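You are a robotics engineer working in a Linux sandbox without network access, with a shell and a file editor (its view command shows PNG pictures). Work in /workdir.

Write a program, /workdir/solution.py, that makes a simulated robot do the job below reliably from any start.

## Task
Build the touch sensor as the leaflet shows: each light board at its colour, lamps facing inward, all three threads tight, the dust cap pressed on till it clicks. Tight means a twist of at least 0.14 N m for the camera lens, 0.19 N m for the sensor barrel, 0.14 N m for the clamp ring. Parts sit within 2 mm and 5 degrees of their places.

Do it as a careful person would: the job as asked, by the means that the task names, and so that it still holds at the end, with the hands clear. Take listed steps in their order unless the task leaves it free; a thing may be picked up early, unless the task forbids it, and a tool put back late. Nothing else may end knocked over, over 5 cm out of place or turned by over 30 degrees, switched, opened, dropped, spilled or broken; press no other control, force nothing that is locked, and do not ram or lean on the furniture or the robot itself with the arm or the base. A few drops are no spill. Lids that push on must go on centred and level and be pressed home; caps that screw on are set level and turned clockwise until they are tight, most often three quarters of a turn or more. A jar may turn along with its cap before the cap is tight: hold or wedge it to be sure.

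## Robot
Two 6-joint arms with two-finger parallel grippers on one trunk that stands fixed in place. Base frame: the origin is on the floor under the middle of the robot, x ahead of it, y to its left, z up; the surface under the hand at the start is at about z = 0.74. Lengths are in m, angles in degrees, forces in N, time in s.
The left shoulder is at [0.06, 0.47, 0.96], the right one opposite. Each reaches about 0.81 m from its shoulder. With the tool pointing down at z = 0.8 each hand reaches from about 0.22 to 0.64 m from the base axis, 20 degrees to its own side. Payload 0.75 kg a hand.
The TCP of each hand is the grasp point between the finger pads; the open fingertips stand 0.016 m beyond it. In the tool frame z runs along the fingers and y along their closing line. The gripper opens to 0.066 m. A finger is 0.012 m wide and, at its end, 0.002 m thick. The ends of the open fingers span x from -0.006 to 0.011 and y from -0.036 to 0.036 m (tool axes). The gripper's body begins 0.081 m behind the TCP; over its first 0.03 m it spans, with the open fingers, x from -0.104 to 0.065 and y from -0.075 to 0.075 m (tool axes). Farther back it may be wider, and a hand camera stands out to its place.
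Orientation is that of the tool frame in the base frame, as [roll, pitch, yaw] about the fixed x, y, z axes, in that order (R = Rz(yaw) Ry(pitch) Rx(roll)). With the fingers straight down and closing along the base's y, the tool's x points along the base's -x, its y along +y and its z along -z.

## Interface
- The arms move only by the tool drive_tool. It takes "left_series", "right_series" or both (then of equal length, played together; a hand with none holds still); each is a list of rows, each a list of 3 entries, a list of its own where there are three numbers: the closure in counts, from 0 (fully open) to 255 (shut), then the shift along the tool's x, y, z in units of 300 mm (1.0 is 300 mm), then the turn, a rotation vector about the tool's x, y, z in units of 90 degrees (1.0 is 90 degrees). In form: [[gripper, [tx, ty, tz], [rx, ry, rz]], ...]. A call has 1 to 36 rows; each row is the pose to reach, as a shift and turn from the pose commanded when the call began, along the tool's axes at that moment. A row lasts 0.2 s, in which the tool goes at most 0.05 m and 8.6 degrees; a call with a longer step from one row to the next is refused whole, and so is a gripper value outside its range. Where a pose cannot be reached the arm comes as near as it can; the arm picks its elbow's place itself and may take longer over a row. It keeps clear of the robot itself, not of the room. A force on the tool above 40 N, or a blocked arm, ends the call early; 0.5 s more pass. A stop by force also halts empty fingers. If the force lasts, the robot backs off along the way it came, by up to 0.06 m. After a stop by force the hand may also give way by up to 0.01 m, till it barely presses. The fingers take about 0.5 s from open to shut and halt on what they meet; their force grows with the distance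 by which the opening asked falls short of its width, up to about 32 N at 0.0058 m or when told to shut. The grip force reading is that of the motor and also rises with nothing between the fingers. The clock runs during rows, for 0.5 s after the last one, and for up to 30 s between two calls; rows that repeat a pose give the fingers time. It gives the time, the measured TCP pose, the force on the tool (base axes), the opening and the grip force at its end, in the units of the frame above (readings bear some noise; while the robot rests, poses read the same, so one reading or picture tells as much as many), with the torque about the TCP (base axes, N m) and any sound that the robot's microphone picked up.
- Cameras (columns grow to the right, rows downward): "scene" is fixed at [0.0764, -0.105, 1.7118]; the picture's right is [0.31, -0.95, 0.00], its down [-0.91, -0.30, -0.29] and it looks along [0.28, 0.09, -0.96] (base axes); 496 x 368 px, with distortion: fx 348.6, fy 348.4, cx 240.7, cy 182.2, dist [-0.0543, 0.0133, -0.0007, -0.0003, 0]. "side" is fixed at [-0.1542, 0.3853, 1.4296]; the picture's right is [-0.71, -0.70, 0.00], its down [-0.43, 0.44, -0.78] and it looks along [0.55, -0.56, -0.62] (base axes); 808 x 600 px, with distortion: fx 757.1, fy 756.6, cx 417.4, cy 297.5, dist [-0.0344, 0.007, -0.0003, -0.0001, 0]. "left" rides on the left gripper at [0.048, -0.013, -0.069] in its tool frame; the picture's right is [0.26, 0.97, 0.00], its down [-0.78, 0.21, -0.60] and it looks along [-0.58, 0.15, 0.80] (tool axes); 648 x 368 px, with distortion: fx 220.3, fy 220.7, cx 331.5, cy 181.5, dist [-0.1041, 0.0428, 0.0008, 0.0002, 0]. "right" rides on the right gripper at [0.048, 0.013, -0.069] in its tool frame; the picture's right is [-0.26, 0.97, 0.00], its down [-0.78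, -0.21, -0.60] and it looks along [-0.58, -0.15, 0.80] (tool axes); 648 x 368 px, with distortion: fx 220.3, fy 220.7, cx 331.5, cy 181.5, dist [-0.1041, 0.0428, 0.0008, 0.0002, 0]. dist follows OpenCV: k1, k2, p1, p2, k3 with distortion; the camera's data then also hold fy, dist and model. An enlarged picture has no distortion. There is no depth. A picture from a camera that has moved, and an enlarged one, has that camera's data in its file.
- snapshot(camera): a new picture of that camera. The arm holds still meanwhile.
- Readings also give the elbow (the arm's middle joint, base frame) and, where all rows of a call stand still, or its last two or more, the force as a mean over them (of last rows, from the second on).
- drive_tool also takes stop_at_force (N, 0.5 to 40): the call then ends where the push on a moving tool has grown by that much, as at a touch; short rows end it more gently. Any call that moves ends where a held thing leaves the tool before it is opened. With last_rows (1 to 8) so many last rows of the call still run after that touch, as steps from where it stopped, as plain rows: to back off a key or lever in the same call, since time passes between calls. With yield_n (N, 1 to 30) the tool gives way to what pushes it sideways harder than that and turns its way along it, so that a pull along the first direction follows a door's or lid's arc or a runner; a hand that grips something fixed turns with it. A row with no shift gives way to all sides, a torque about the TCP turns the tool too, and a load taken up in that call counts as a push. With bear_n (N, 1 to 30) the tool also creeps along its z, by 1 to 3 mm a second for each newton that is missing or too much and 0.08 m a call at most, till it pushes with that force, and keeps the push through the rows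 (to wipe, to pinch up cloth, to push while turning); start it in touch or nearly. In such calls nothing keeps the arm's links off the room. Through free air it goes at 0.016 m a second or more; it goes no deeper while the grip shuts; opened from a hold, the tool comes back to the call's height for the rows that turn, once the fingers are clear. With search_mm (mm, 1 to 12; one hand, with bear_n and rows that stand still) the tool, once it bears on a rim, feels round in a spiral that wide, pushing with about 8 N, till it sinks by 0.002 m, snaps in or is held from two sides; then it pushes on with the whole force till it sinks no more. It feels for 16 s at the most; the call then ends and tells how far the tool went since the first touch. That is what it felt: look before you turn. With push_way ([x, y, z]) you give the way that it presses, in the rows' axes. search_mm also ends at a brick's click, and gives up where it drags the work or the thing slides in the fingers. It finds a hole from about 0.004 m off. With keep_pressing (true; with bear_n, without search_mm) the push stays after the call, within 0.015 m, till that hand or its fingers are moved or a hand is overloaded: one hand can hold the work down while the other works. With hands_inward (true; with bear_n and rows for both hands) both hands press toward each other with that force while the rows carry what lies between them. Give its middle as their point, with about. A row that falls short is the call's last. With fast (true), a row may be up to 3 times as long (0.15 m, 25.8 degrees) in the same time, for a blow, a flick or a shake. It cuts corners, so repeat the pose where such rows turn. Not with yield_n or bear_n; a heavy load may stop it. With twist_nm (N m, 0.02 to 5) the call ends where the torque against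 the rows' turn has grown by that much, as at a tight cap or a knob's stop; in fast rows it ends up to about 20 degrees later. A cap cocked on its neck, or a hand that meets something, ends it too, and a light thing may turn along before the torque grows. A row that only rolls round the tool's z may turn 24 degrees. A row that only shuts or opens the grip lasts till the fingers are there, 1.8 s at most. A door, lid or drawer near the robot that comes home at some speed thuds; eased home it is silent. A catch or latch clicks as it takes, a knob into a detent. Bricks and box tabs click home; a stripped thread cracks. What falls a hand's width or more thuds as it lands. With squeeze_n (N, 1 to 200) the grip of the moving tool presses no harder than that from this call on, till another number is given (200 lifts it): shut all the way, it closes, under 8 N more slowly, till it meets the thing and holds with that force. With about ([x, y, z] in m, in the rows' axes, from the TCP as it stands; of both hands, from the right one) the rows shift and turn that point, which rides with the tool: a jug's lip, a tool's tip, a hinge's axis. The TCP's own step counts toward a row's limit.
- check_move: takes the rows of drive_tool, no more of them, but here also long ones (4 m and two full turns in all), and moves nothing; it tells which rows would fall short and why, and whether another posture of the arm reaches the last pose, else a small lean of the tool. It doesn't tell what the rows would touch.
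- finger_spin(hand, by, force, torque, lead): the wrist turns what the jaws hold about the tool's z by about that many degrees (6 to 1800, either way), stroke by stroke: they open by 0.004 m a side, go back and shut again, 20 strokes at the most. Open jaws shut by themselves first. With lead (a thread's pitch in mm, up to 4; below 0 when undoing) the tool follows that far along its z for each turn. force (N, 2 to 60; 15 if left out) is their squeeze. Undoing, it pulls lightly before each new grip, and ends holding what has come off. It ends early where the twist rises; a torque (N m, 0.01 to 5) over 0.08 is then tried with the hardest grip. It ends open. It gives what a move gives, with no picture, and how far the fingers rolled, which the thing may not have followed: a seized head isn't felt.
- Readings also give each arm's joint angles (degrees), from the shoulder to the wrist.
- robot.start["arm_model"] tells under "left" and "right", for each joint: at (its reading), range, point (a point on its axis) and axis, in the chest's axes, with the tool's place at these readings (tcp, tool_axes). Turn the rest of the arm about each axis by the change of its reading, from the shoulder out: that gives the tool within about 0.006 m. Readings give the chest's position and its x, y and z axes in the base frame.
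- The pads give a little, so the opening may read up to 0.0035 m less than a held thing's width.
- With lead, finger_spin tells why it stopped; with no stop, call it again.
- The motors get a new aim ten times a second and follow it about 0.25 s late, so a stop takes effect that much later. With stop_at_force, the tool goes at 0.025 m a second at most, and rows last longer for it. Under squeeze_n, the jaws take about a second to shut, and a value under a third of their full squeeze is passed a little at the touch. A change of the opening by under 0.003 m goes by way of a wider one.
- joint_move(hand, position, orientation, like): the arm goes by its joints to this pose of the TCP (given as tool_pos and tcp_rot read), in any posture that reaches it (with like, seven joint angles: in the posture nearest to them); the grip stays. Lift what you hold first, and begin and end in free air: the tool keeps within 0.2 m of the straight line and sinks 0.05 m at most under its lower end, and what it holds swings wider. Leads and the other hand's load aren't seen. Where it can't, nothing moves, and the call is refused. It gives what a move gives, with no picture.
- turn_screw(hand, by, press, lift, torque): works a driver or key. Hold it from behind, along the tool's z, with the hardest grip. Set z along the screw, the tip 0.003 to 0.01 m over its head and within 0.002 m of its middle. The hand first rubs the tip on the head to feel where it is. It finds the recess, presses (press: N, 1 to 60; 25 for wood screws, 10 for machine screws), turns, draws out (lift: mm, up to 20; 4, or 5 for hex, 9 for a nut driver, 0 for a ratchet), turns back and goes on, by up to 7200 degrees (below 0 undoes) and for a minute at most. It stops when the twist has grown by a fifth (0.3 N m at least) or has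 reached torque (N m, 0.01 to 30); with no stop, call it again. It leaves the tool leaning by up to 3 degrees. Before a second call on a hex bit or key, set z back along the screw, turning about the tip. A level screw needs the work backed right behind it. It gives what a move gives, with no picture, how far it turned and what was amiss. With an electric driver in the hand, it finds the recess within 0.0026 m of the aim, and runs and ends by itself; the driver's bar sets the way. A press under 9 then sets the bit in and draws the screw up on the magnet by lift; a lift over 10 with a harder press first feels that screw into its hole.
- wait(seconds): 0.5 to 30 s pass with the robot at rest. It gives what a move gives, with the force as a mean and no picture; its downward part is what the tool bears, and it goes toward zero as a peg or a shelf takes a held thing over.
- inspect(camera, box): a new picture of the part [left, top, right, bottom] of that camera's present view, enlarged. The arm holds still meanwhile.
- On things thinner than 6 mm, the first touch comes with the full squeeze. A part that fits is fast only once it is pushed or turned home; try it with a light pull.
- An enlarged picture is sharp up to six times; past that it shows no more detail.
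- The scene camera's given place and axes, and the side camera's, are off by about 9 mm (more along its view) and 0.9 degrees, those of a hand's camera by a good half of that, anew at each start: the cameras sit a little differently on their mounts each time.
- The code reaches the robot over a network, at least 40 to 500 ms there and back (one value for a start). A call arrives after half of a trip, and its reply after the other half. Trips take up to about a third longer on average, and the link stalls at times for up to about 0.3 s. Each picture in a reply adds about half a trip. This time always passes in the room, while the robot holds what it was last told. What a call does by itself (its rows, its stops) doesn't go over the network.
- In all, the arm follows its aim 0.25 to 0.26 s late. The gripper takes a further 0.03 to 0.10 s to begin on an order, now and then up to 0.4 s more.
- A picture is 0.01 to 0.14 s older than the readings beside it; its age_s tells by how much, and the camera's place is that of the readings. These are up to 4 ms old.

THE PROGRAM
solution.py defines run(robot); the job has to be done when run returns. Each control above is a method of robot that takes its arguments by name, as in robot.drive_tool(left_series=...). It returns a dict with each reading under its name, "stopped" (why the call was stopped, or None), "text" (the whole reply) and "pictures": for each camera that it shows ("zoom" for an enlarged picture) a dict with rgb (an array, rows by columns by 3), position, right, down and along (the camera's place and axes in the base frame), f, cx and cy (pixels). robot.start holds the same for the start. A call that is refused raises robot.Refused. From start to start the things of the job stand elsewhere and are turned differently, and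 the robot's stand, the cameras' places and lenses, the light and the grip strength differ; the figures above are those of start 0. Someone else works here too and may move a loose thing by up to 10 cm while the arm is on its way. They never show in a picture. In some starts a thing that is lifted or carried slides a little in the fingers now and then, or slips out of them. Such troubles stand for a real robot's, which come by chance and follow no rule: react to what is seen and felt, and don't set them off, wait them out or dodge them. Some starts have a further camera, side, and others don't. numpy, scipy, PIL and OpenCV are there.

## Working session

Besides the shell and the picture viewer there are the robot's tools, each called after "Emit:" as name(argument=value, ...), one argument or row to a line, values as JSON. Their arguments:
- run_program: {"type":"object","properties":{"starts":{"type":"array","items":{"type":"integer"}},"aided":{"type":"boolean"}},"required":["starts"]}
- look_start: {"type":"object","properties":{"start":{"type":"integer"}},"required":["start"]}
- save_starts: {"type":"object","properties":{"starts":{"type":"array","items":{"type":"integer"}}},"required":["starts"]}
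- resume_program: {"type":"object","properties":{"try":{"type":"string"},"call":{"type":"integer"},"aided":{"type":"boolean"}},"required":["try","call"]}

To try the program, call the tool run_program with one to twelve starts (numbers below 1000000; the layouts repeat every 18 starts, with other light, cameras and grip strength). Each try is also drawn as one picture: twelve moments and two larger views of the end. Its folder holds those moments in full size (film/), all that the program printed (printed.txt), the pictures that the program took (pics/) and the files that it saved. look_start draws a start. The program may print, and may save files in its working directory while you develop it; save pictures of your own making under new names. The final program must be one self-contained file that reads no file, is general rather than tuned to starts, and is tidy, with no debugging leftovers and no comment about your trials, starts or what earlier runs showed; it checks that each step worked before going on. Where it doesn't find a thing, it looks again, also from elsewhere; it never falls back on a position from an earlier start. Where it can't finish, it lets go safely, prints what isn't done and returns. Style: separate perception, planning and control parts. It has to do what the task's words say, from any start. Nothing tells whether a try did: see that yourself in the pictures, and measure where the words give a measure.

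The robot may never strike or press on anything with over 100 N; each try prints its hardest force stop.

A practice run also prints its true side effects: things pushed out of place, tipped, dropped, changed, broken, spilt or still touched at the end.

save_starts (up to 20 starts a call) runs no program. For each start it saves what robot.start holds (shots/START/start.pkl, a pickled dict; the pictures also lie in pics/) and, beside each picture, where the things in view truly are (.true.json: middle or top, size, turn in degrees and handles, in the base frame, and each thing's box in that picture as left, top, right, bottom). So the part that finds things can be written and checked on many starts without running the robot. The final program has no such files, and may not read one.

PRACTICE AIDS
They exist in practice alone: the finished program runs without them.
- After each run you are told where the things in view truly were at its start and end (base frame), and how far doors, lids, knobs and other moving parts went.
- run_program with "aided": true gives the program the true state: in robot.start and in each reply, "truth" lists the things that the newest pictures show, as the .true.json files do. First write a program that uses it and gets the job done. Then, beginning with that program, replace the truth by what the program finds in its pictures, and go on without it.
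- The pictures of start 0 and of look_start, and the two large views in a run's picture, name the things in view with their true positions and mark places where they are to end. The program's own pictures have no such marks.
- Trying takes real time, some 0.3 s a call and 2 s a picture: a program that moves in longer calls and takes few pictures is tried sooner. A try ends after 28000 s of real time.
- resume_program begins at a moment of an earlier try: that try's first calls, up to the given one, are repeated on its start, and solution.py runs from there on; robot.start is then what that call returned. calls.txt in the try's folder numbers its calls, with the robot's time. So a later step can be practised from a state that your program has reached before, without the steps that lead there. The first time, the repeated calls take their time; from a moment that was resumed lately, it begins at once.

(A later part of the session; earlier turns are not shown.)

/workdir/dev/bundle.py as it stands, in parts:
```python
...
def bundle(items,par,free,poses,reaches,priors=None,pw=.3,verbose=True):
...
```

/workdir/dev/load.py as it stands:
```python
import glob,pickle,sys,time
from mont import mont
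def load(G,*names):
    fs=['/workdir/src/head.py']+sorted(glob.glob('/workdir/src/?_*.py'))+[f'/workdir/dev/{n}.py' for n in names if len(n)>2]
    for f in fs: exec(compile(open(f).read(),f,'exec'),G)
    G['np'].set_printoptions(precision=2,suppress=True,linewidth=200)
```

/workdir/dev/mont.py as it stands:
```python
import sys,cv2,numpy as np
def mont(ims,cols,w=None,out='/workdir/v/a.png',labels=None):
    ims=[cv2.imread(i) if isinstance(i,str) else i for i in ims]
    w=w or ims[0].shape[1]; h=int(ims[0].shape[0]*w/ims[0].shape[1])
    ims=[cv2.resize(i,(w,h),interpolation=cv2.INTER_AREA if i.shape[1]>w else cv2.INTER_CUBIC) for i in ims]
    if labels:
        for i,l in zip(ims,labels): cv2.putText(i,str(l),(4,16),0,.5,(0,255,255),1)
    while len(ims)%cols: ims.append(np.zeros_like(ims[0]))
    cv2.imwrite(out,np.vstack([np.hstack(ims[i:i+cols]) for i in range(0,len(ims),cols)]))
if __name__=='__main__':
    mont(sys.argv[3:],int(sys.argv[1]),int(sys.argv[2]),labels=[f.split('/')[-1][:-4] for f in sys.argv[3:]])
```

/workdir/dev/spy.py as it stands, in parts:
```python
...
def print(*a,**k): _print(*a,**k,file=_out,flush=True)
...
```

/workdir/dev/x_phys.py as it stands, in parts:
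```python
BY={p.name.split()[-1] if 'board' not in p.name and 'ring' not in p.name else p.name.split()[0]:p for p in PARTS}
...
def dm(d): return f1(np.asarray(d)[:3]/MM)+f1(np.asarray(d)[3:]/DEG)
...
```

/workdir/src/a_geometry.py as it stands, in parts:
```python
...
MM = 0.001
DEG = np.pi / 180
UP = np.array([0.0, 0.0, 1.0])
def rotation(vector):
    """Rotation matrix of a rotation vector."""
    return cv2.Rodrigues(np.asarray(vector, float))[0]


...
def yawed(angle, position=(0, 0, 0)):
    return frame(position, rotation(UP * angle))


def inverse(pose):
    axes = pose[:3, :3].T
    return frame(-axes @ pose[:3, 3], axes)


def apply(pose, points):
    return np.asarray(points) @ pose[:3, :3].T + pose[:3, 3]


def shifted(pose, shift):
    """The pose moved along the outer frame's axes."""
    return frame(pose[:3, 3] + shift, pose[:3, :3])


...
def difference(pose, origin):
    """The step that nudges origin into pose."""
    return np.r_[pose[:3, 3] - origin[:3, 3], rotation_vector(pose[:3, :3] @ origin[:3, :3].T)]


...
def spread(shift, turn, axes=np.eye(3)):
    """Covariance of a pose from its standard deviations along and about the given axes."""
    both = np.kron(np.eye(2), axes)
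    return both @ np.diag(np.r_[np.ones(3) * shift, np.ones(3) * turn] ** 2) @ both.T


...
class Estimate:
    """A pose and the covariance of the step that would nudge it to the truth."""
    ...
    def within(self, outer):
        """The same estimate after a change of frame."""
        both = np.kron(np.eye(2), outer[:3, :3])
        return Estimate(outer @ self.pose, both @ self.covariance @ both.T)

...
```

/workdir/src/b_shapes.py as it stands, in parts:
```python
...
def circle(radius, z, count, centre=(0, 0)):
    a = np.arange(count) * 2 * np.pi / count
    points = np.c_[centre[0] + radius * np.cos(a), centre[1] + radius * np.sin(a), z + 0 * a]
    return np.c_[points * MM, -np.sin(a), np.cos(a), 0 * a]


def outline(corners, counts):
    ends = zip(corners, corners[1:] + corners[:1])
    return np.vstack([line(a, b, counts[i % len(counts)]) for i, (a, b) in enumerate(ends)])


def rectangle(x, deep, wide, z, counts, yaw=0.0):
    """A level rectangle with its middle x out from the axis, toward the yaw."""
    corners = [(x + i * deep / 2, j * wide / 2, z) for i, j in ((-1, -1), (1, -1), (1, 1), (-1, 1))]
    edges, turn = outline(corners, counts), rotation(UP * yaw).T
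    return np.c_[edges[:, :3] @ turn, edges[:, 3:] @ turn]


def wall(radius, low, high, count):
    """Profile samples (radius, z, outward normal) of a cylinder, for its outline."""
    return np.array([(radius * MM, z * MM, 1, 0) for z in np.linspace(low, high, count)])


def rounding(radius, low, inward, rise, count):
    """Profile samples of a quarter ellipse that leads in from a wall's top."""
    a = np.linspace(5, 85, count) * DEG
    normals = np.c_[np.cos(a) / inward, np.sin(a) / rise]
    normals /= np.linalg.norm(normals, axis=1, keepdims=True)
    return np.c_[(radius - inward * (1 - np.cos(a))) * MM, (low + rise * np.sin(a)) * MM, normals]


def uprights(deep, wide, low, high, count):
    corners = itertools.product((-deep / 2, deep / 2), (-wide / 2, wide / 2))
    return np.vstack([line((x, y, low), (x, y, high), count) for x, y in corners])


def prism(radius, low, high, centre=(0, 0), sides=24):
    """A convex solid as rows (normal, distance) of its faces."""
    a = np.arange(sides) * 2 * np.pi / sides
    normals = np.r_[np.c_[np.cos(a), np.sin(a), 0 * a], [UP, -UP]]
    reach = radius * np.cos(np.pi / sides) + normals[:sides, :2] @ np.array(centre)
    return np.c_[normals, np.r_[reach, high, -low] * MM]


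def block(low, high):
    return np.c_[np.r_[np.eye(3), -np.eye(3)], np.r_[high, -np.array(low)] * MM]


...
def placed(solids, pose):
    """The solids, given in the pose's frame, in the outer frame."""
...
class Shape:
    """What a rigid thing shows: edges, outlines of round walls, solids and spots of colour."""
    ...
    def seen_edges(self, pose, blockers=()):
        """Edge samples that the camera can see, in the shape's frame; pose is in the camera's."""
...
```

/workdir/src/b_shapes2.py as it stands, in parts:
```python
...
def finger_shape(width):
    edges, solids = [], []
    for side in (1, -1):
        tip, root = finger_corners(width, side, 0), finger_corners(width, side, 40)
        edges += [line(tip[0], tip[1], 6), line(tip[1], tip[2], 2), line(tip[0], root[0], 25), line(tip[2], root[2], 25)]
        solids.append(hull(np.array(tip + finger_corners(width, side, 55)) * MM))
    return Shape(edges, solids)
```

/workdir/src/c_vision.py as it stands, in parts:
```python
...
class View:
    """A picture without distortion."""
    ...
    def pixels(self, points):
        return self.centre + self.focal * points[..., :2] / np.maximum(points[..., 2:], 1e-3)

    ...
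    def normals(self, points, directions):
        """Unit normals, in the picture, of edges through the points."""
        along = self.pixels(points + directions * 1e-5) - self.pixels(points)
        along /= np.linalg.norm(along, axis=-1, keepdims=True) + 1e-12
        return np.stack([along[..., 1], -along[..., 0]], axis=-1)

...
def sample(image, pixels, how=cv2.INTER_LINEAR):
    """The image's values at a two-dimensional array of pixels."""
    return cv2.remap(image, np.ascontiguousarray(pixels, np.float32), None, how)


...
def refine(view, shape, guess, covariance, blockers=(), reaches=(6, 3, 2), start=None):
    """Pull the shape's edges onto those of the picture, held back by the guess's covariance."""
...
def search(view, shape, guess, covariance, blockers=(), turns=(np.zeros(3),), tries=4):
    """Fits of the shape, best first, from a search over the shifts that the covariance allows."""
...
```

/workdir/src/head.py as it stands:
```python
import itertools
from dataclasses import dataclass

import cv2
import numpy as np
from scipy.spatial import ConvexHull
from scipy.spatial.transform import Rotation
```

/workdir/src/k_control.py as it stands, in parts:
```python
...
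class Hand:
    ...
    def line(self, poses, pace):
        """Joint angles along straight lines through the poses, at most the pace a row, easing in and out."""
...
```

```bash
cd /workdir; grep -n -A1 "travel [^N]" runs/023_start2/out.txt | cut -c1-260 | head; cat > /tmp/a.py <<'E'
import sys; sys.path.insert(0,'/workdir/dev')
from load import *; load(globals())
D=[]
for r in(2,9,11):
    L=pickle.load(open(f'/workdir/runs/023_start{r}/log.pkl','rb'))
    for i,e in enumerate(L):
        if e['tag']=='part': D.append(dict(e,pic=L[i-1]['pics']['zoom'],run=r))
        if e['tag']=='call' and e['r']['stopped']: print(r,e['n'],e['r']['stopped'],[(h,e['r'][h+'_tool_pos'],e['r'][h+'_wrist_force'],e['r'][h+'_joint angles']) for h in('left','right') if h+'_series' in e['args']])
pickle.dump(D,open('/workdir/dev/parts2.pkl','wb'))
from collections import Counter; print(Counter(e['k'] for e in D))
E
python3 /tmp/a.py; cat > dev/crops.py <<'E'
import sys; sys.path.insert(0,'/workdir/dev')
from load import *; load(globals(),'x_phys')
D=pickle.load(open('/workdir/dev/parts2.pkl','rb')); ims=[]
for a in sys.argv[2:]:
    k,idx=a.split(':'); E=[e for e in D if e['k']==k]
    for i in eval(idx+','):
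        e=E[i]; v=View(e['pic']); p=BY[k]; c=apply(inverse(e['camera'])@e['P'],UP*p.height/2); u=v.pixels(c); r=v.focal*(np.hypot(p.radius,p.height/2)+.002)/c[2]; S=int(sys.argv[1]); s=S/2/r
        im=(255*(e['pic']['rgb'][...,::-1]/255.)**(.55 if k in('module','lens') else 1)).astype(np.uint8); ims.append(cv2.warpAffine(im,np.array([[s,0,S/2-s*u[0]],[0,s,S/2-s*u[1]]]),(S,S),flags=cv2.INTER_CUBIC)); cv2.putText(ims[-1],f"{i} el{e['el']}",(3,14),0,.45,(0,0,255))
mont(ims,1280//int(sys.argv[1]))
E
python3 dev/crops.py 320 module:0,1,4,6 lens:0,4,6,10 diffuser:0,4,6,10
```

```text
18: travel stopped in row 3 (left hand): the force on the tool passed its limit at 40 N (the readings are from after the stop); the commanded pose is now the measured one [ 11.8 108.5   7.8][35.8 28.4 28.7] [34.2 64.  36.1  0.2 89.4 -0.5]
19-diffuser 30 none
20: travel stopped in row 3 (left hand): the force on the tool passed its limit at 40 N (the readings are from after the stop); the commanded pose is now the measured one [ 39.9 146.7  19.6][  5.6  27.2 -48.9] [34.2 62.3 37.1  0.3 88.8 -0.6]
21: travel stopped in row 3 (left hand): the force on the tool passed its limit at 40 N (the readings are from after the stop); the commanded pose is now the measured one [  1.6 127.6  29.8][22.2 14.6 39.4] [34.2 61.  37.7  0.3 88.7 -0.7]
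22-diffuser 65 none
2 36 stopped in row 3 (left hand): the force on the tool passed its limit at 40 N (the readings are from after the stop); the commanded pose is now the measured one [('left', [0.5213, 0.1553, 0.7888], [2.6, -2.5, 0.8], [34.2, 64.0, 0.0, 36.1, 0.2, 89.4, -0.5])]
2 38 stopped in row 3 (left hand): the force on the tool passed its limit at 40 N (the readings are from after the stop); the commanded pose is now the measured one [('left', [0.5234, 0.1539, 0.7998], [-4.1, 2.8, 3.0], [34.2, 62.3, 0.0, 37.1, 0.3, 88.8, -0.6])]
2 40 stopped in row 3 (left hand): the force on the tool passed its limit at 40 N (the readings are from after the stop); the commanded pose is now the measured one [('left', [0.5246, 0.153, 0.8102], [-22.9, 14.7, 0.9], [34.2, 61.0, 0.0, 37.6, 0.3, 88.6, -0.7])]
Counter({'red': 18, 'blue': 18, 'barrel': 18, 'dome': 18, 'module': 17, 'clamp': 17, 'cap': 17, 'window': 16, 'diffuser': 14, 'lens': 13})
```

View /workdir/v/a.png

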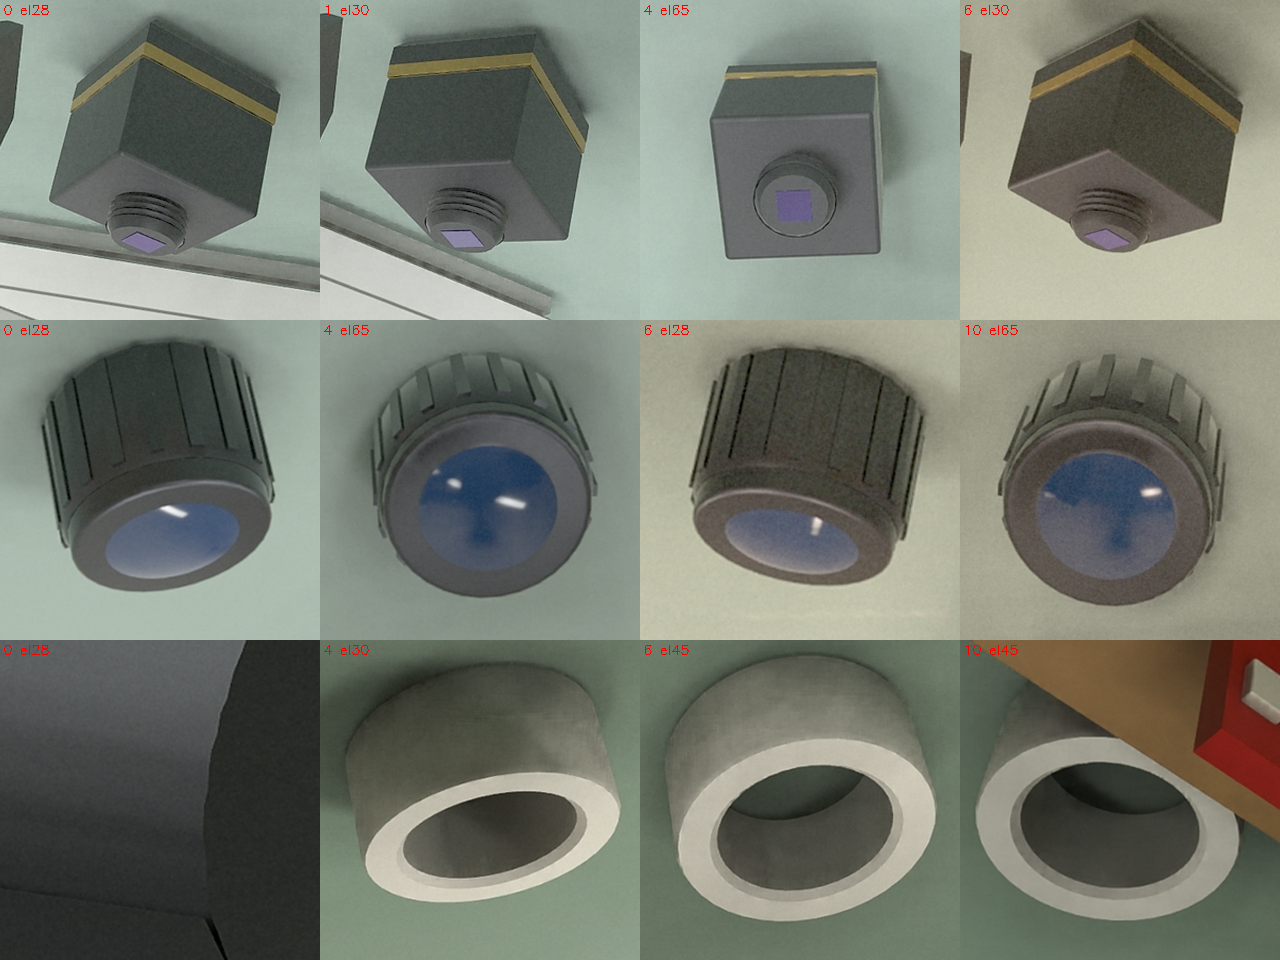

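```bash
cd /workdir; python3 dev/crops.py 320 barrel:0,2,4,11 window:0,2,4,11 dome:0,2,4,11 clamp:0,2,4,11; cp v/a.png v/b.png;  python3 dev/crops.py 320 cap:0,2,4,11 red:0,1,2,3 blue:6,7,9,10
```

```text
(no output)
```

View /workdir/v/b.png

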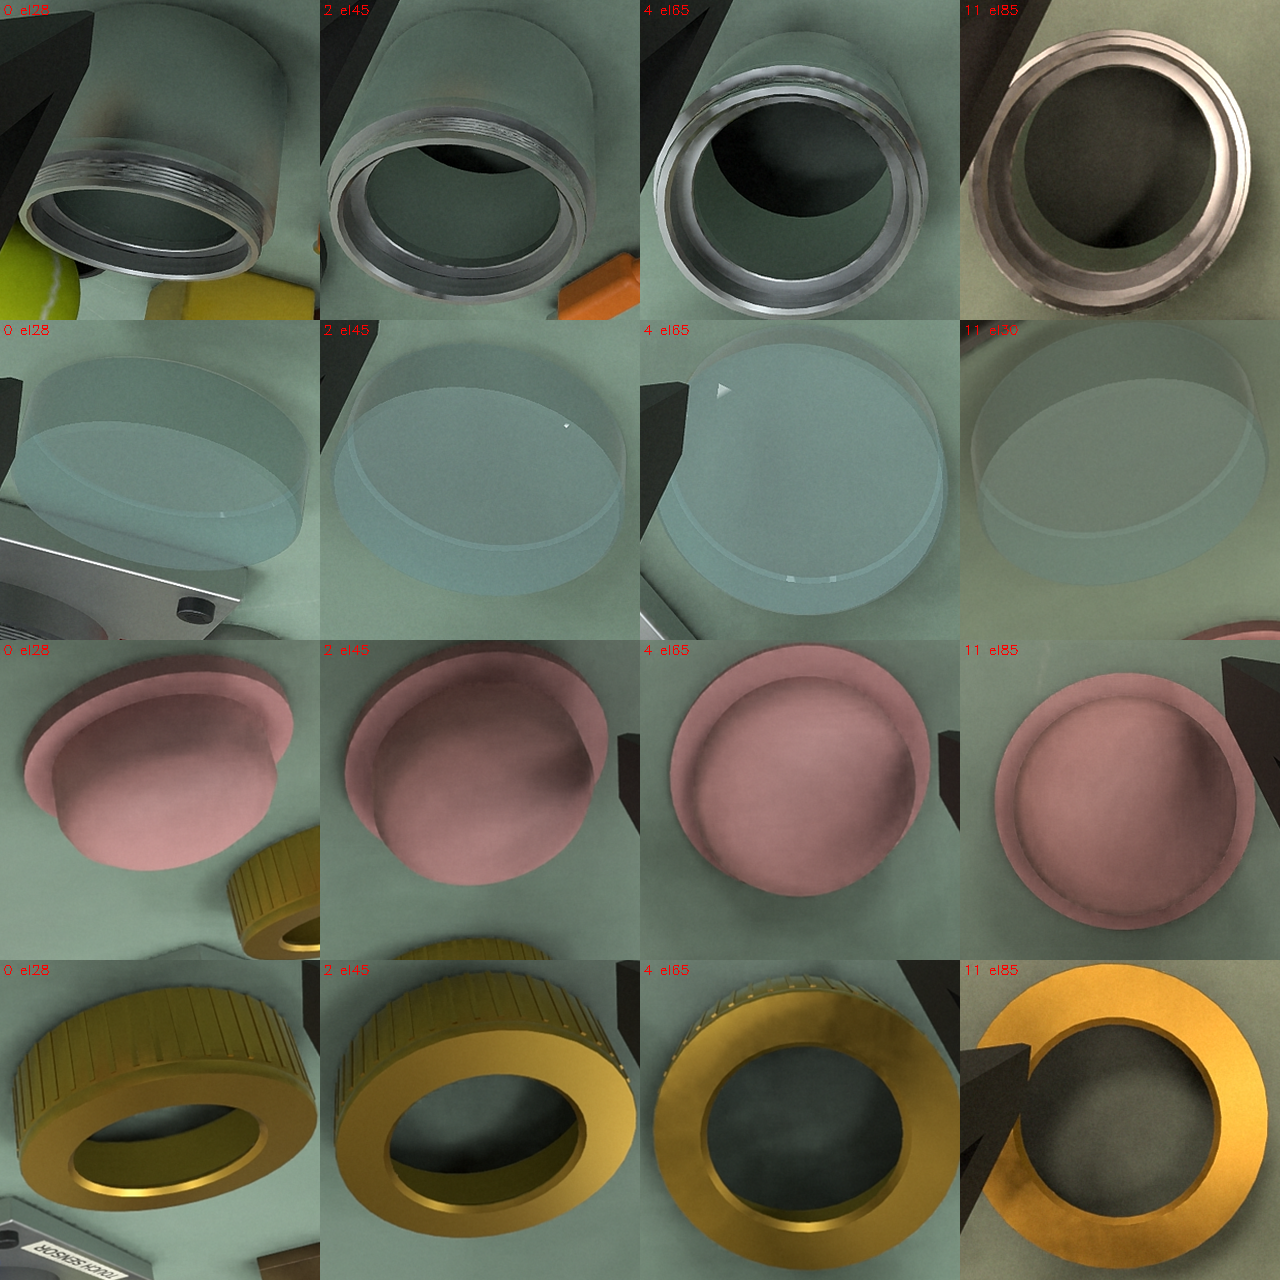

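View /workdir/v/a.png

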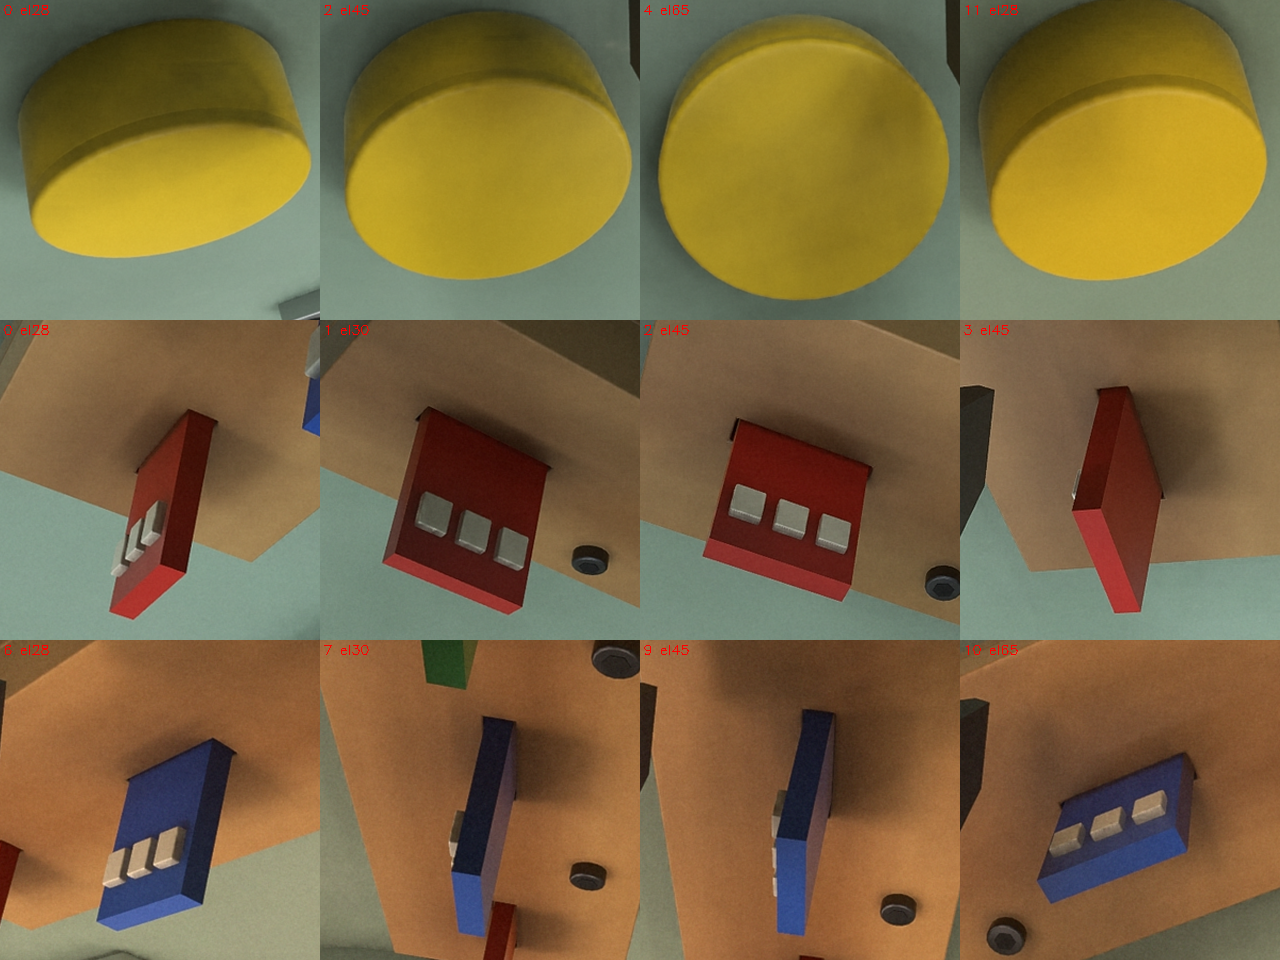

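```bash
cd /workdir; cat > dev/vote.py <<'E'
import sys; sys.path.insert(0,'/workdir/dev')
from load import *; load(globals(),'x_phys')
from scipy.optimize import minimize
from scipy.ndimage import maximum_filter
D=pickle.load(open('/workdir/dev/parts2.pkl','rb')); ims=[]
def prep(e):
    v=View(e['pic']); g=np.sqrt(v.rgb)*12; g=cv2.GaussianBlur(g,(0,0),.5); dx,dy=(cv2.Sobel(g,cv2.CV_32F,*o,scale=1/8) for o in((1,0),(0,1)))
    xx,yy,xy=(dx*dx).sum(2),(dy*dy).sum(2),(dx*dy).sum(2); m=np.sqrt(xx+yy)+1e-6; e['f']=np.dstack([xx-yy,2*xy])/(m*m)[...,None]*np.sqrt(m/10)[...,None]; e['v']=v; e['C']=inverse(e['camera'])
def ring(r,z,square):
    if not square: a=np.arange(48)*np.pi/24; u=np.c_[np.cos(a),np.sin(a),0*a]; t=np.c_[-u[:,1],u[:,0],0*a]
    else:
        s=np.linspace(-.85,.85,12); u=np.vstack([np.c_[s*0+1,s,0*s]@rotation(UP*k*np.pi/2) for k in range(4)]); t=np.repeat([np.array([0,1,0])@rotation(UP*k*np.pi/2) for k in range(4)],12,0)
    return (r[:,None,None]*u+z[:,None,None]*UP)*MM,t
def score(E,x,r,z,sq):
    pts,t=ring(r,z,sq); out=0
    for e in E:
        o=x[e['run']]; M=e['C']@shifted(e['P']@yawed(o[2]*DEG),np.r_[o[:2],0]*MM); P=apply(M,pts); n=e['v'].normals(P,t@M[:3,:3].T)
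        out=out+(sample(e['f'],e['v'].pixels(P))*np.dstack([n[...,0]**2-n[...,1]**2,2*n[...,0]*n[...,1]])).sum(2).mean(1)
    return out/len(E)
AX={}
for k,r0,r1 in(('module',6,11),('lens',3,10),('diffuser',7,15),('barrel',18,30),('window',19,25),('dome',15,24),('clamp',17,31),('cap',19,24)):
    E=[e for e in D if e['k']==k and not(e['run']==2 and 36<=e['n']<=41)]; p=BY[k]; sq=k=='module'; [prep(e) for e in E]; x={}
    for e in E: e['P']=e['P'].copy(); e['P'][2,3]=0
    for run in(2,9,11):
        o=[]
        for e in E:
            if e['run']==run:
                est=Estimate(e['P'],spread(np.array([1.5,1.5,.1])*MM,np.array([.1,.1,1])*DEG)).within(e['C']); f=search(e['v'],p.shape,est.pose,est.covariance)[0]; d=difference(e['camera']@f.pose,e['P']); o.append([d[0]/MM,d[1]/MM,d[5]/DEG*sq])
        x[run]=np.median(o,0)
    R,Z=np.meshgrid(np.arange(r0,r1,.1),np.arange(-2,p.height/MM+2.5,.1))
    for it in range(4):
        S=score(E,x,R.ravel(),Z.ravel(),sq).reshape(R.shape); pk=np.argwhere((S==maximum_filter(S,7))&(S>.25*S.max())); pk=pk[np.argsort(-S[tuple(pk.T)])][:9]; rr,zz=R[tuple(pk.T)],Z[tuple(pk.T)]
        if it<3:
            for run in x:
                Er=[e for e in E if e['run']==run]; x[run]=minimize(lambda o:-score(Er,{run:o},rr[:4],zz[:4],sq).sum(),x[run],method='Nelder-Mead',options=dict(initial_simplex=x[run]+np.r_[np.zeros((1,3)),np.eye(3)*.5],xatol=.02)).x*[1,1,sq]
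    print(k,' '.join('(%.1f,%.1f):%.2f'%(a,b,c) for a,b,c in zip(rr,zz,S[tuple(pk.T)]))); AX[k]=x
    im=cv2.applyColorMap((255*np.clip(S/S.max(),0,1)).astype(np.uint8)[::-1],cv2.COLORMAP_INFERNO); im=cv2.resize(im,None,fx=1.8,fy=1.8); im=cv2.copyMakeBorder(im,840-len(im),0,0,6,cv2.BORDER_CONSTANT,value=(255,255,255)); ims.append(im)
cv2.imwrite('/workdir/v/a.png',np.hstack(ims)); pickle.dump(AX,open('/workdir/dev/axes.pkl','wb'))
E
time python3 dev/vote.py
```

```text
module (8.9,16.9):0.93 (8.9,5.0):0.46 (8.9,3.0):0.42 (9.9,6.1):0.32 (8.9,0.4):0.29 (10.6,6.0):0.28 (6.9,19.0):0.27 (7.8,15.8):0.26 (8.5,-1.0):0.25
lens (7.5,11.0):0.91 (5.0,11.2):0.58 (8.0,-0.8):0.47 (7.9,8.2):0.35 (6.4,10.2):0.35 (8.2,6.4):0.29 (8.1,4.0):0.29 (8.3,3.3):0.29 (5.1,9.5):0.28
numpy/_core/fromnumeric.py:3860: RuntimeWarning: Mean of empty slice.
  return _methods._mean(a, axis=axis, dtype=dtype,
numpy/_core/_methods.py:144: RuntimeWarning: invalid value encountered in scalar divide
  ret = ret.dtype.type(ret / rcount)
Traceback (most recent call last):
  File "/workdir/dev/vote.py", line 35, in <module>
    Er=[e for e in E if e['run']==run]; x[run]=minimize(lambda o:-score(Er,{run:o},rr[:4],zz[:4],sq).sum(),x[run],method='Nelder-Mead',options=dict(initial_simplex=x[run]+np.r_[np.zeros((1,3)),np.eye(3)*.5],xatol=.02)).x*[1,1,sq]
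                                               ~~~~~~~~^^^^^^^^^^^^^^^^^^^^^^^^^^^^^^^^^^^^^^^^^^^^^^^^^^^^^^^^^^^^^^^^^^^^^^^^^^^^^^^^^^^^^^^^^^^^^^^^^^^^^^^^^^^^^^^^^^^^^^^^^^^^^^^^^^^^^^^^^^^^^^^^^^^^^^^^^^^^^^^^^^^
ValueError: Size of `initial_simplex` is not consistent with `x0`

real	0m10.949s
user	0m10.848s
sys	0m0.482s
```

View /workdir/v/a.png

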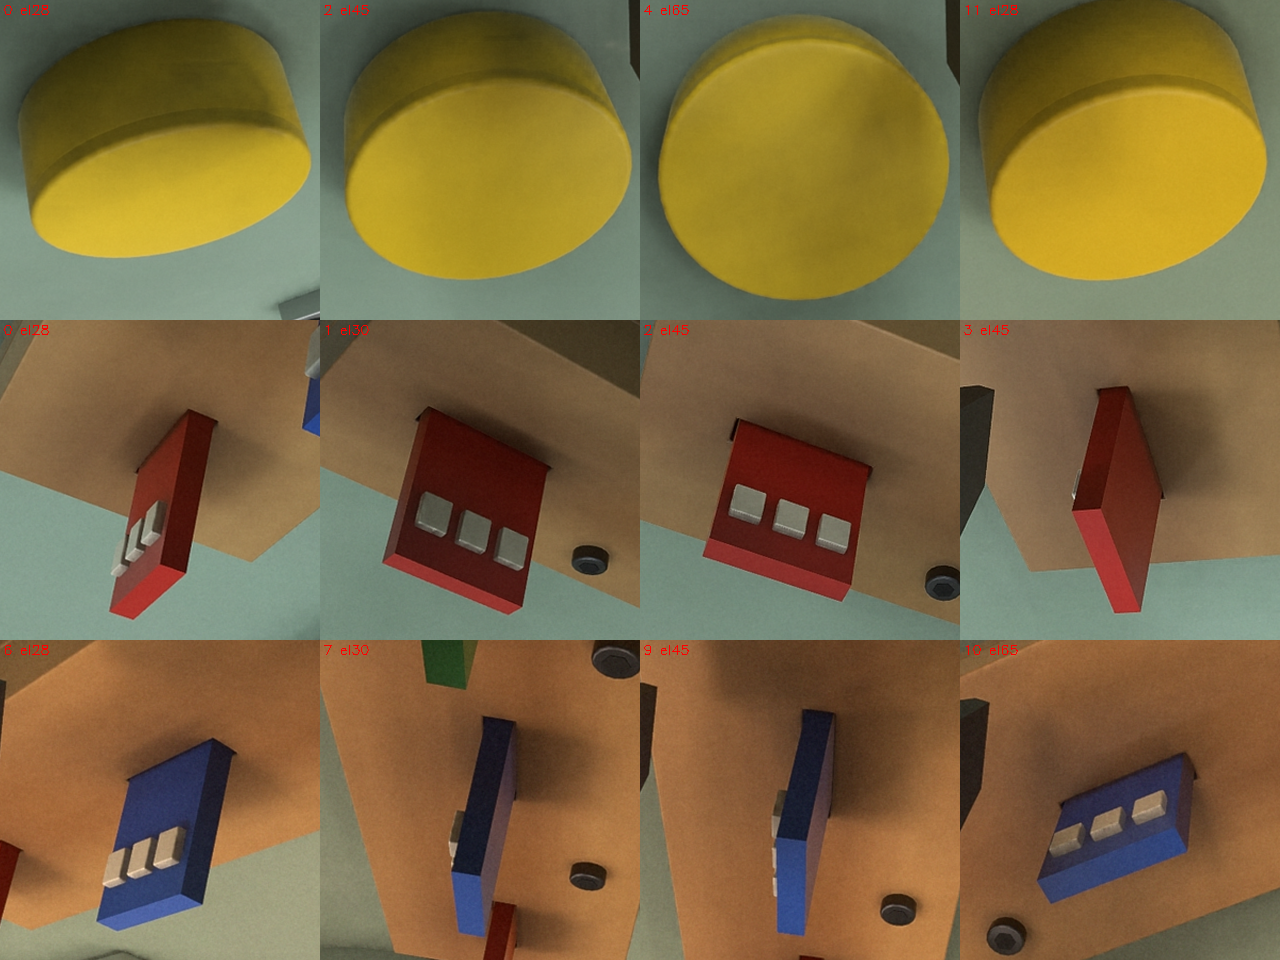

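```bash
cd /workdir; sed -i "s/for run in(2,9,11):/for run in {e['run'] for e in E}:/" dev/vote.py; python3 dev/vote.py && echo ok
```

```text
module (8.9,16.9):0.93 (8.9,5.0):0.46 (8.9,3.0):0.42 (9.9,6.1):0.32 (8.9,0.4):0.29 (10.6,6.0):0.28 (6.9,19.0):0.27 (7.8,15.8):0.26 (8.5,-1.0):0.25
lens (7.5,11.0):0.91 (5.0,11.2):0.58 (8.0,-0.8):0.47 (7.9,8.2):0.35 (6.4,10.2):0.35 (8.2,6.4):0.29 (8.1,4.0):0.29 (8.3,3.3):0.29 (5.1,9.5):0.28
diffuser (8.7,10.4):1.07 (12.7,11.1):1.04 (9.5,11.2):0.77 (10.1,9.5):0.37 (11.7,12.5):0.33 (13.2,8.1):0.31 (10.1,12.4):0.30 (12.3,12.8):0.30 (11.3,10.1):0.29Traceback (most recent call last):
  File "/workdir/dev/vote.py", line 32, in <module>
    S=score(E,x,R.ravel(),Z.ravel(),sq).reshape(R.shape); pk=np.argwhere((S==maximum_filter(S,7))&(S>.25*S.max())); pk=pk[np.argsort(-S[tuple(pk.T)])][:9]; rr,zz=R[tuple(pk.T)],Z[tuple(pk.T)]
      ~~~~~^^^^^^^^^^^^^^^^^^^^^^^^^^^^
  File "/workdir/dev/vote.py", line 18, in score
    out=out+(sample(e['f'],e['v'].pixels(P))*np.dstack([n[...,0]**2-n[...,1]**2,2*n[...,0]*n[...,1]])).sum(2).mean(1)
             ~~~~~~^^^^^^^^^^^^^^^^^^^^^^^^^
  File "/workdir/src/c_vision.py", line 61, in sample
    return cv2.remap(image, np.ascontiguousarray(pixels, np.float32), None, how)
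           ~~~~~~~~~^^^^^^^^^^^^^^^^^^^^^^^^^^^^^^^^^^^^^^^^^^^^^^^^^^^^^^^^^^^^
cv2.error: OpenCV(4.12.0) /io/opencv/modules/imgproc/src/imgwarp.cpp:1713: error: (-215:Assertion failed) dst.cols < SHRT_MAX && dst.rows < SHRT_MAX && src.cols < SHRT_MAX && src.rows < SHRT_MAX in function 'remap'
```

```bash
cd /workdir; python3 - <<'E'
p='dev/vote.py'; s=open(p).read()
s=s.replace("S=score(E,x,R.ravel(),Z.ravel(),sq).reshape(R.shape)","S=np.concatenate([score(E,x,a,b,sq) for a,b in zip(np.array_split(R.ravel(),6),np.array_split(Z.ravel(),6))]).reshape(R.shape)").replace("range(4):\n        S","range(3):\n        S").replace("if it<3","if it<2")
open(p,'w').write(s)
E
python3 dev/vote.py | tail -5
```

```text
barrel (20.4,34.9):1.06 (23.4,40.4):1.01 (24.1,41.4):0.97 (25.7,41.1):0.81 (27.6,37.6):0.59 (27.2,39.3):0.58 (23.7,33.1):0.56 (24.9,34.4):0.56 (20.9,32.1):0.54
window (22.9,10.5):0.43 (22.2,11.3):0.38 (22.4,-0.9):0.35 (23.0,0.0):0.34 (22.0,0.6):0.19 (21.7,13.8):0.13 (20.5,12.2):0.13 (23.3,7.1):0.13 (23.4,6.2):0.13
dome (22.6,2.3):0.63 (16.6,13.2):0.47 (23.1,0.3):0.40 (23.3,-0.1):0.40 (21.4,8.6):0.27 (18.1,2.1):0.27 (19.1,2.8):0.25 (17.5,0.4):0.25 (17.1,-1.8):0.22
clamp (18.6,15.9):1.20 (28.9,17.1):1.00 (19.8,17.2):0.95 (28.5,-2.0):0.43 (26.4,-0.2):0.32 (29.7,-0.5):0.32
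cap (21.5,16.4):0.95 (21.7,-0.6):0.29 (22.0,10.7):0.25 (22.0,9.4):0.25
```

View /workdir/v/a.png

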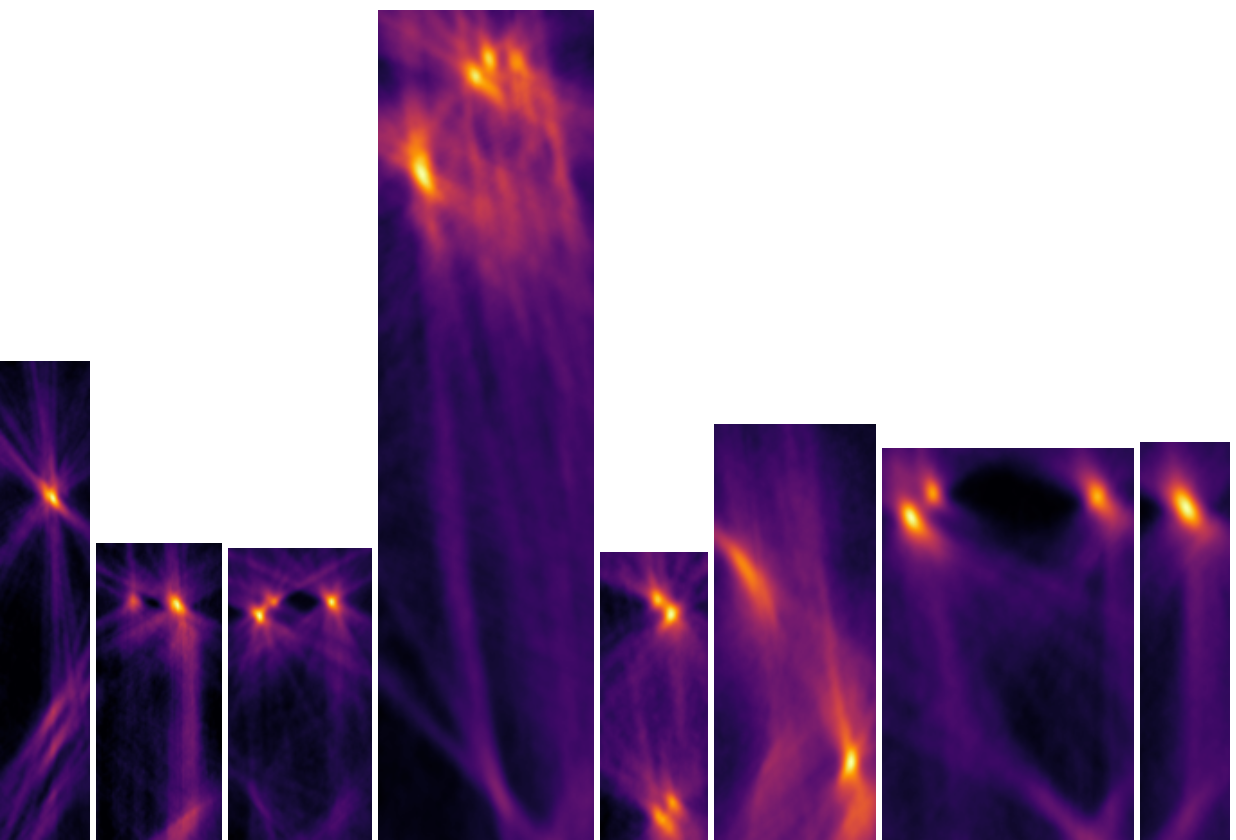

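```bash
cd /workdir; cat > dev/fitparts.py <<'E'
import sys; sys.path.insert(0,'/workdir/dev')
from load import *; load(globals(),'bundle','x_phys')
from functools import lru_cache
_t=tube
@lru_cache(None)
def tube(*a): return _t(*a)
def module(p):
    return Shape([rectangle(0,p['wt'],p['wt'],p['h'],(8,8)),uprights(p['wu'],p['wu'],6.5,17,6),rectangle(0,p['w'],p['w'],p['z0'],(6,6)),rectangle(0,p['wb'],p['wb'],p['b0'],(6,6)),rectangle(0,p['wb'],p['wb'],p['b1'],(6,6)),circle(p['rn'],p['hn'],12),rectangle(0,p['s'],p['s'],p['hs'],(3,3))],[block((-8.75,-8.75,0),(8.75,8.75,17.6)),prism(4.5,0,20.8),prism(3.6,0,21.8)],[wall(p['rw'],19,20.5,2)])
def lens(p): return Shape([circle(p['rt'],p['h'],36),circle(p['rg'],p['hg'],24),circle(p['rb'],p['zb'],24)],[prism(7.7,.3,9),prism(7.3,.3,11.6)],[wall(p['r'],2,8,7)])
def ring(p): return Shape([circle(p['rt'],p['h'],40),circle(p['ri'],p['hi'],30),circle(p['rc'],p['hc'],20),circle(p['r'],p['z0'],30),circle(p['rj'],p['zj'],20)],tube(9.6,12.6,0.2,11.8)+tube(8.8,10,1,11),[wall(p['r'],1.5,10.5,6)])
def barrel(p): return Shape([circle(p['rt'],p['h'],48),circle(p['rc'],p['hc'],36),circle(p['ri'],p['hi'],40),circle(p['rl'],p['hl'],36),circle(p['rs'],p['hs'],36),circle(p['r'],p['z0'],40)],tube(25,28.2,.5,33.5)+tube(23.6,25.5,30,41)+tube(24.3,25.5,40,41.8)+tube(20.6,25,33,35.4),[wall(p['r'],3,30,12)])
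def window(p): return Shape([circle(p['r'],p['h'],48),circle(p['rt'],p['ht'],32),circle(p['r'],p['z1'],32),circle(p['rb'],p['z0'],32)],[],[wall(p['r'],2,10,4)])
def dome(p): return Shape([circle(p['r'],p['hf'],48),circle(p['rb'],p['z0'],36),circle(p['rd'],p['hf'],24)],[prism(22.2,0.3,2.9),prism(17.7,0,9.7),prism(14.9,0,15)],[wall(p['rd'],4,p['z1'],3),rounding(p['rd'],p['z1'],p['dr'],p['dz'],22)])
def clamp(p): return Shape([circle(p['rt'],p['h'],56),circle(p['ri'],p['hi'],36),circle(p['rc'],p['h'],30),circle(p['ri'],p['hl'],24),circle(p['rb'],p['z0'],40)],tube(26.5,28.7,0.3,17.8)+tube(20,27,12,17.8)+tube(18.8,21,11,16.6),[wall(p['r'],2,14,7)])
def cap(p): return Shape([circle(p['rt'],p['h'],56),circle(p['rb'],p['z0'],40)],[prism(21.3,0.3,17.1)],[wall(p['r'],2,14,7)])
def board(p):
    t,w,h=p['t'],p['w'],p['h']; E=[rectangle(0,t,w,h,(3,10)),uprights(t,w,11,h,10)]; S=[block((-1.4,-7.9,0),(1.4,7.9,28.5)),block((-15,-20,0),(15,20,10.3))]
    for y in(-p['dy'],0,p['dy']):
        x=-t/2-p['lx']; a,b,c=p['lw']/2,p['l0'],p['l1']
        E.append(outline([(x,y-a,b),(x,y+a,b),(x,y+a,c),(x,y-a,c)],(2,2))); E.append(line((-t/2,y-a,c),(-t/2,y+a,c),2)); S.append(block((x+.1,y-a+.1,b+.1),(0,y+a-.1,c-.1)))
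    return Shape(E,S)
SPEC={'module':(module,dict(w=17.8,wt=17.8,wu=17.8,h=17.7,z0=1.2,wb=18.2,b0=3.8,b1=5.8,rn=3.77,hn=22,s=3.7,hs=22.1,rw=4.7)),
'lens':(lens,dict(rt=7.5,h=11.8,rg=5,hg=12,rb=8,zb=0,r=8.2)),
'diffuser':(ring,dict(rt=12.7,h=11.9,ri=8.7,hi=11.2,rc=9.5,hc=12,r=13,z0=.2,rj=8.7,zj=1)),
'barrel':(barrel,dict(rt=25.7,h=41.9,rc=24.1,hc=42.2,ri=23.4,hi=41.2,rl=20.4,hl=35.7,rs=28.3,hs=34.5,r=28.5,z0=.3)),
'window':(window,dict(r=22.95,h=11.3,rt=22.2,ht=12.1,z1=.8,rb=22.3,z0=0)),
'dome':(dome,dict(r=22.55,hf=3.1,rb=22.55,z0=0.3,rd=18,z1=9.7,dr=12.7,dz=9)),
'clamp':(clamp,dict(rt=28.9,h=18,ri=18.6,hi=16.7,rc=19.8,hl=9,rb=29.5,z0=.3,r=29.6)),
'cap':(cap,dict(rt=21.5,h=17.2,rb=21.9,r=22,z0=.2)),
'board':(board,dict(t=3.06,w=16,h=28.8,dy=5,lx=1.2,lw=3.44,l0=20.85,l1=24.65))}
D=pickle.load(open('dev/parts2.pkl','rb')); AX=pickle.load(open('dev/axes.pkl','rb'))
def fit(key,show=(0,2,4,11),**over):
    make,par=SPEC[key]; par={**par,**over}; items=[];poses=[];pri=[];cams=[]
    for e in D:
        if (e['k']!=key and not(key=='board' and e['k'] in('red','blue'))) or (e['run']==2 and 36<=e['n']<=41): continue
        v=View(e['pic']); P=e['P'].copy(); C=shifted(e['camera'],UP*.8*MM); bl=placed(finger_shape(e['width']).solids,inverse(e['mount']))
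        if key=='board':
            est=Estimate(P,spread(np.array([1.5,1.5,1])*MM,np.array([1,3,1.5])*DEG)).within(inverse(C)); pose=search(v,make(par),est.pose,est.covariance,bl)[0].pose
        else:
            P[2,3]=0; o=AX[key][e['run']]; P=shifted(P@yawed(o[2]*DEG),np.r_[o[:2],0]*MM); est=Estimate(P,spread(.15*MM,.08*DEG)).within(inverse(C)); pose=est.pose
        items.append((v,len(poses),make,bl)); poses.append(pose); pri.append((est.pose,est.covariance)); cams.append((C,P,e['run'],e['k']))
    par,poses=bundle(items,par,list(par),poses,[6,4,3,3,2,2],pri,pw=.5)
    F=[refine(v,make(par),poses[g],spread(.002,1*DEG),bl,(3,2)) for v,g,_,bl in items]; d=np.array([difference(C@f.pose,C@p) for (C,*_),f,p in zip(cams,F,poses)])
    print(key,len(items),'support %.2f'%np.median([f.support for f in F]),'free rms',np.sqrt((d**2).mean(0))/([MM]*3+[DEG]*3),'prior dev',np.std([difference(C@p,P)[:3]/MM for (C,P,*_),p in zip(cams,poses)],0))
    if key=='board': print([(r,k,dm(difference(C@p,P))) for (C,P,r,k),p in zip(cams,poses)][::3])
    out=[]
    for i in show:
        v,g,_,bl=items[i]; U=v.pixels(apply(poses[g],make(par).seen_edges(poses[g])[:,:3])); c=(U.min(0)+U.max(0))/2; r=(U.max(0)-U.min(0)).max()/2+6; k=210/r
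        im=cv2.warpAffine((255*np.clip(v.rgb[:,:,::-1]/255,0,1)**.7).astype(np.uint8),np.array([[k,0,210-k*c[0]],[0,k,210-k*c[1]]]),(420,420),flags=cv2.INTER_CUBIC)
        for u in v.pixels(apply(poses[g],make(par).seen_edges(poses[g],bl)[:,:3])): cv2.circle(im,tuple(int(x) for x in((u-c)*k+210)*16),16,(255,0,255),-1,cv2.LINE_AA,4)
        out.append(im)
    return out
if __name__=='__main__':
    ims=[]
    for k in sys.argv[1:]: ims+=fit(k,(2,))
    mont(ims,3)
E
python3 dev/fitparts.py module lens diffuser barrel window dome clamp cap board
```

```text
median res 0.210 n 1786 {'w': 17.85, 'wt': 17.81, 'wu': 17.69, 'h': 17.84, 'z0': 1.46, 'wb': 17.9, 'b0': 4.02, 'b1': 5.71, 'rn': 3.69, 'hn': 22.1, 's': 3.72, 'hs': 22.31, 'rw': 4.54}
module 17 support 0.75 free rms [0.13 0.15 0.15 0.47 0.33 0.49] prior dev [0.18 0.23 0.18]
median res 0.295 n 1103 {'rt': 7.46, 'h': 11.77, 'rg': 5.03, 'hg': 12.03, 'rb': 8.01, 'zb': -0.01, 'r': 8.26}
lens 13 support 0.76 free rms [0.23 0.41 0.32 0.45 0.56 0.  ] prior dev [0.16 0.14 0.13]
median res 0.089 n 1313 {'rt': 12.68, 'h': 12.04, 'ri': 8.72, 'hi': 11.22, 'rc': 9.53, 'hc': 12.04, 'r': 12.99, 'z0': 0.48, 'rj': 8.73, 'zj': 0.8}
diffuser 11 support 0.89 free rms [0.07 0.14 0.09 0.06 0.07 0.  ] prior dev [0.16 0.21 0.11]
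median res 0.164 n 3525 {'rt': 25.61, 'h': 42.0, 'rc': 24.16, 'hc': 42.03, 'ri': 23.36, 'hi': 41.16, 'rl': 20.51, 'hl': 35.53, 'rs': 28.11, 'hs': 36.05, 'r': 28.42, 'z0': 0.51}
barrel 18 support 0.84 free rms [0.19 0.41 0.17 0.22 0.15 0.  ] prior dev [0.21 0.2  0.23]
median res 0.141 n 2176 {'r': 22.96, 'h': 11.18, 'rt': 22.15, 'ht': 11.98, 'z1': 0.72, 'rb': 22.23, 'z0': -0.09}
window 16 support 0.79 free rms [0.16 0.19 0.19 0.06 0.07 0.  ] prior dev [0.21 0.18 0.18]
median res 0.252 n 1645 {'r': 22.51, 'hf': 2.97, 'rb': 22.74, 'z0': 0.34, 'rd': 18.03, 'z1': 9.67, 'dr': 11.81, 'dz': 8.47}
dome 18 support 0.79 free rms [0.1  0.14 0.22 0.28 0.22 0.  ] prior dev [0.2  0.24 0.11]
median res 0.174 n 2482 {'rt': 28.92, 'h': 17.97, 'ri': 18.57, 'hi': 16.69, 'rc': 19.79, 'hl': 10.14, 'rb': 29.07, 'z0': 0.08, 'r': 29.58}
clamp 17 support 0.81 free rms [0.11 0.13 0.17 0.14 0.11 0.  ] prior dev [0.16 0.17 0.19]
median res 0.290 n 1398 {'rt': 21.63, 'h': 17.17, 'rb': 21.66, 'r': 21.76, 'z0': 0.31}
cap 17 support 0.86 free rms [0.16 0.21 0.31 0.13 0.19 0.  ] prior dev [0.23 0.16 0.14]
median res 0.077 n 2841 {'t': 3.06, 'w': 15.93, 'h': 29.35, 'dy': 4.95, 'lx': 1.16, 'lw': 3.36, 'l0': 21.42, 'l1': 25.3}
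board 36 support 0.91 free rms [0.06 0.11 0.06 0.13 0.06 0.09] prior dev [0.35 0.39 0.24]
[(2, 'red', '[0.8 0.4 0.3][-0.  -0.2 -0. ]'), (2, 'red', '[ 0.8  0.4 -0.3][-0.2 -0.1  0.1]'), (2, 'blue', '[1.4 0.7 0.3][-0.  -0.2 -0. ]'), (2, 'blue', '[ 1.   0.5 -0.2][-0.2 -0.   0. ]'), (9, 'red', '[1.2 0.5 0.1][-0.1 -0.2 -0.1]'), (9, 'red', '[ 1.1  0.2 -0.1][-0.2 -0.1 -0. ]'), (9, 'blue', '[ 1.3  0.5 -0.1][ 0.  -0.2 -0.1]'), (9, 'blue', '[ 1.2  0.4 -0.4][-0.2 -0.2 -0. ]'), (11, 'red', '[ 1.1 -0.5  0.3][-0.1 -0.2 -0.1]'), (11, 'red', '[ 1.1 -0.5 -0.1][-0.1 -0.  -0.1]'), (11, 'blue', '[ 0.9 -0.1  0.3][-0.1 -0.2 -0.1]'), (11, 'blue', '[ 1.  -0.5 -0. ][-0.1  0.  -0.1]')]
```

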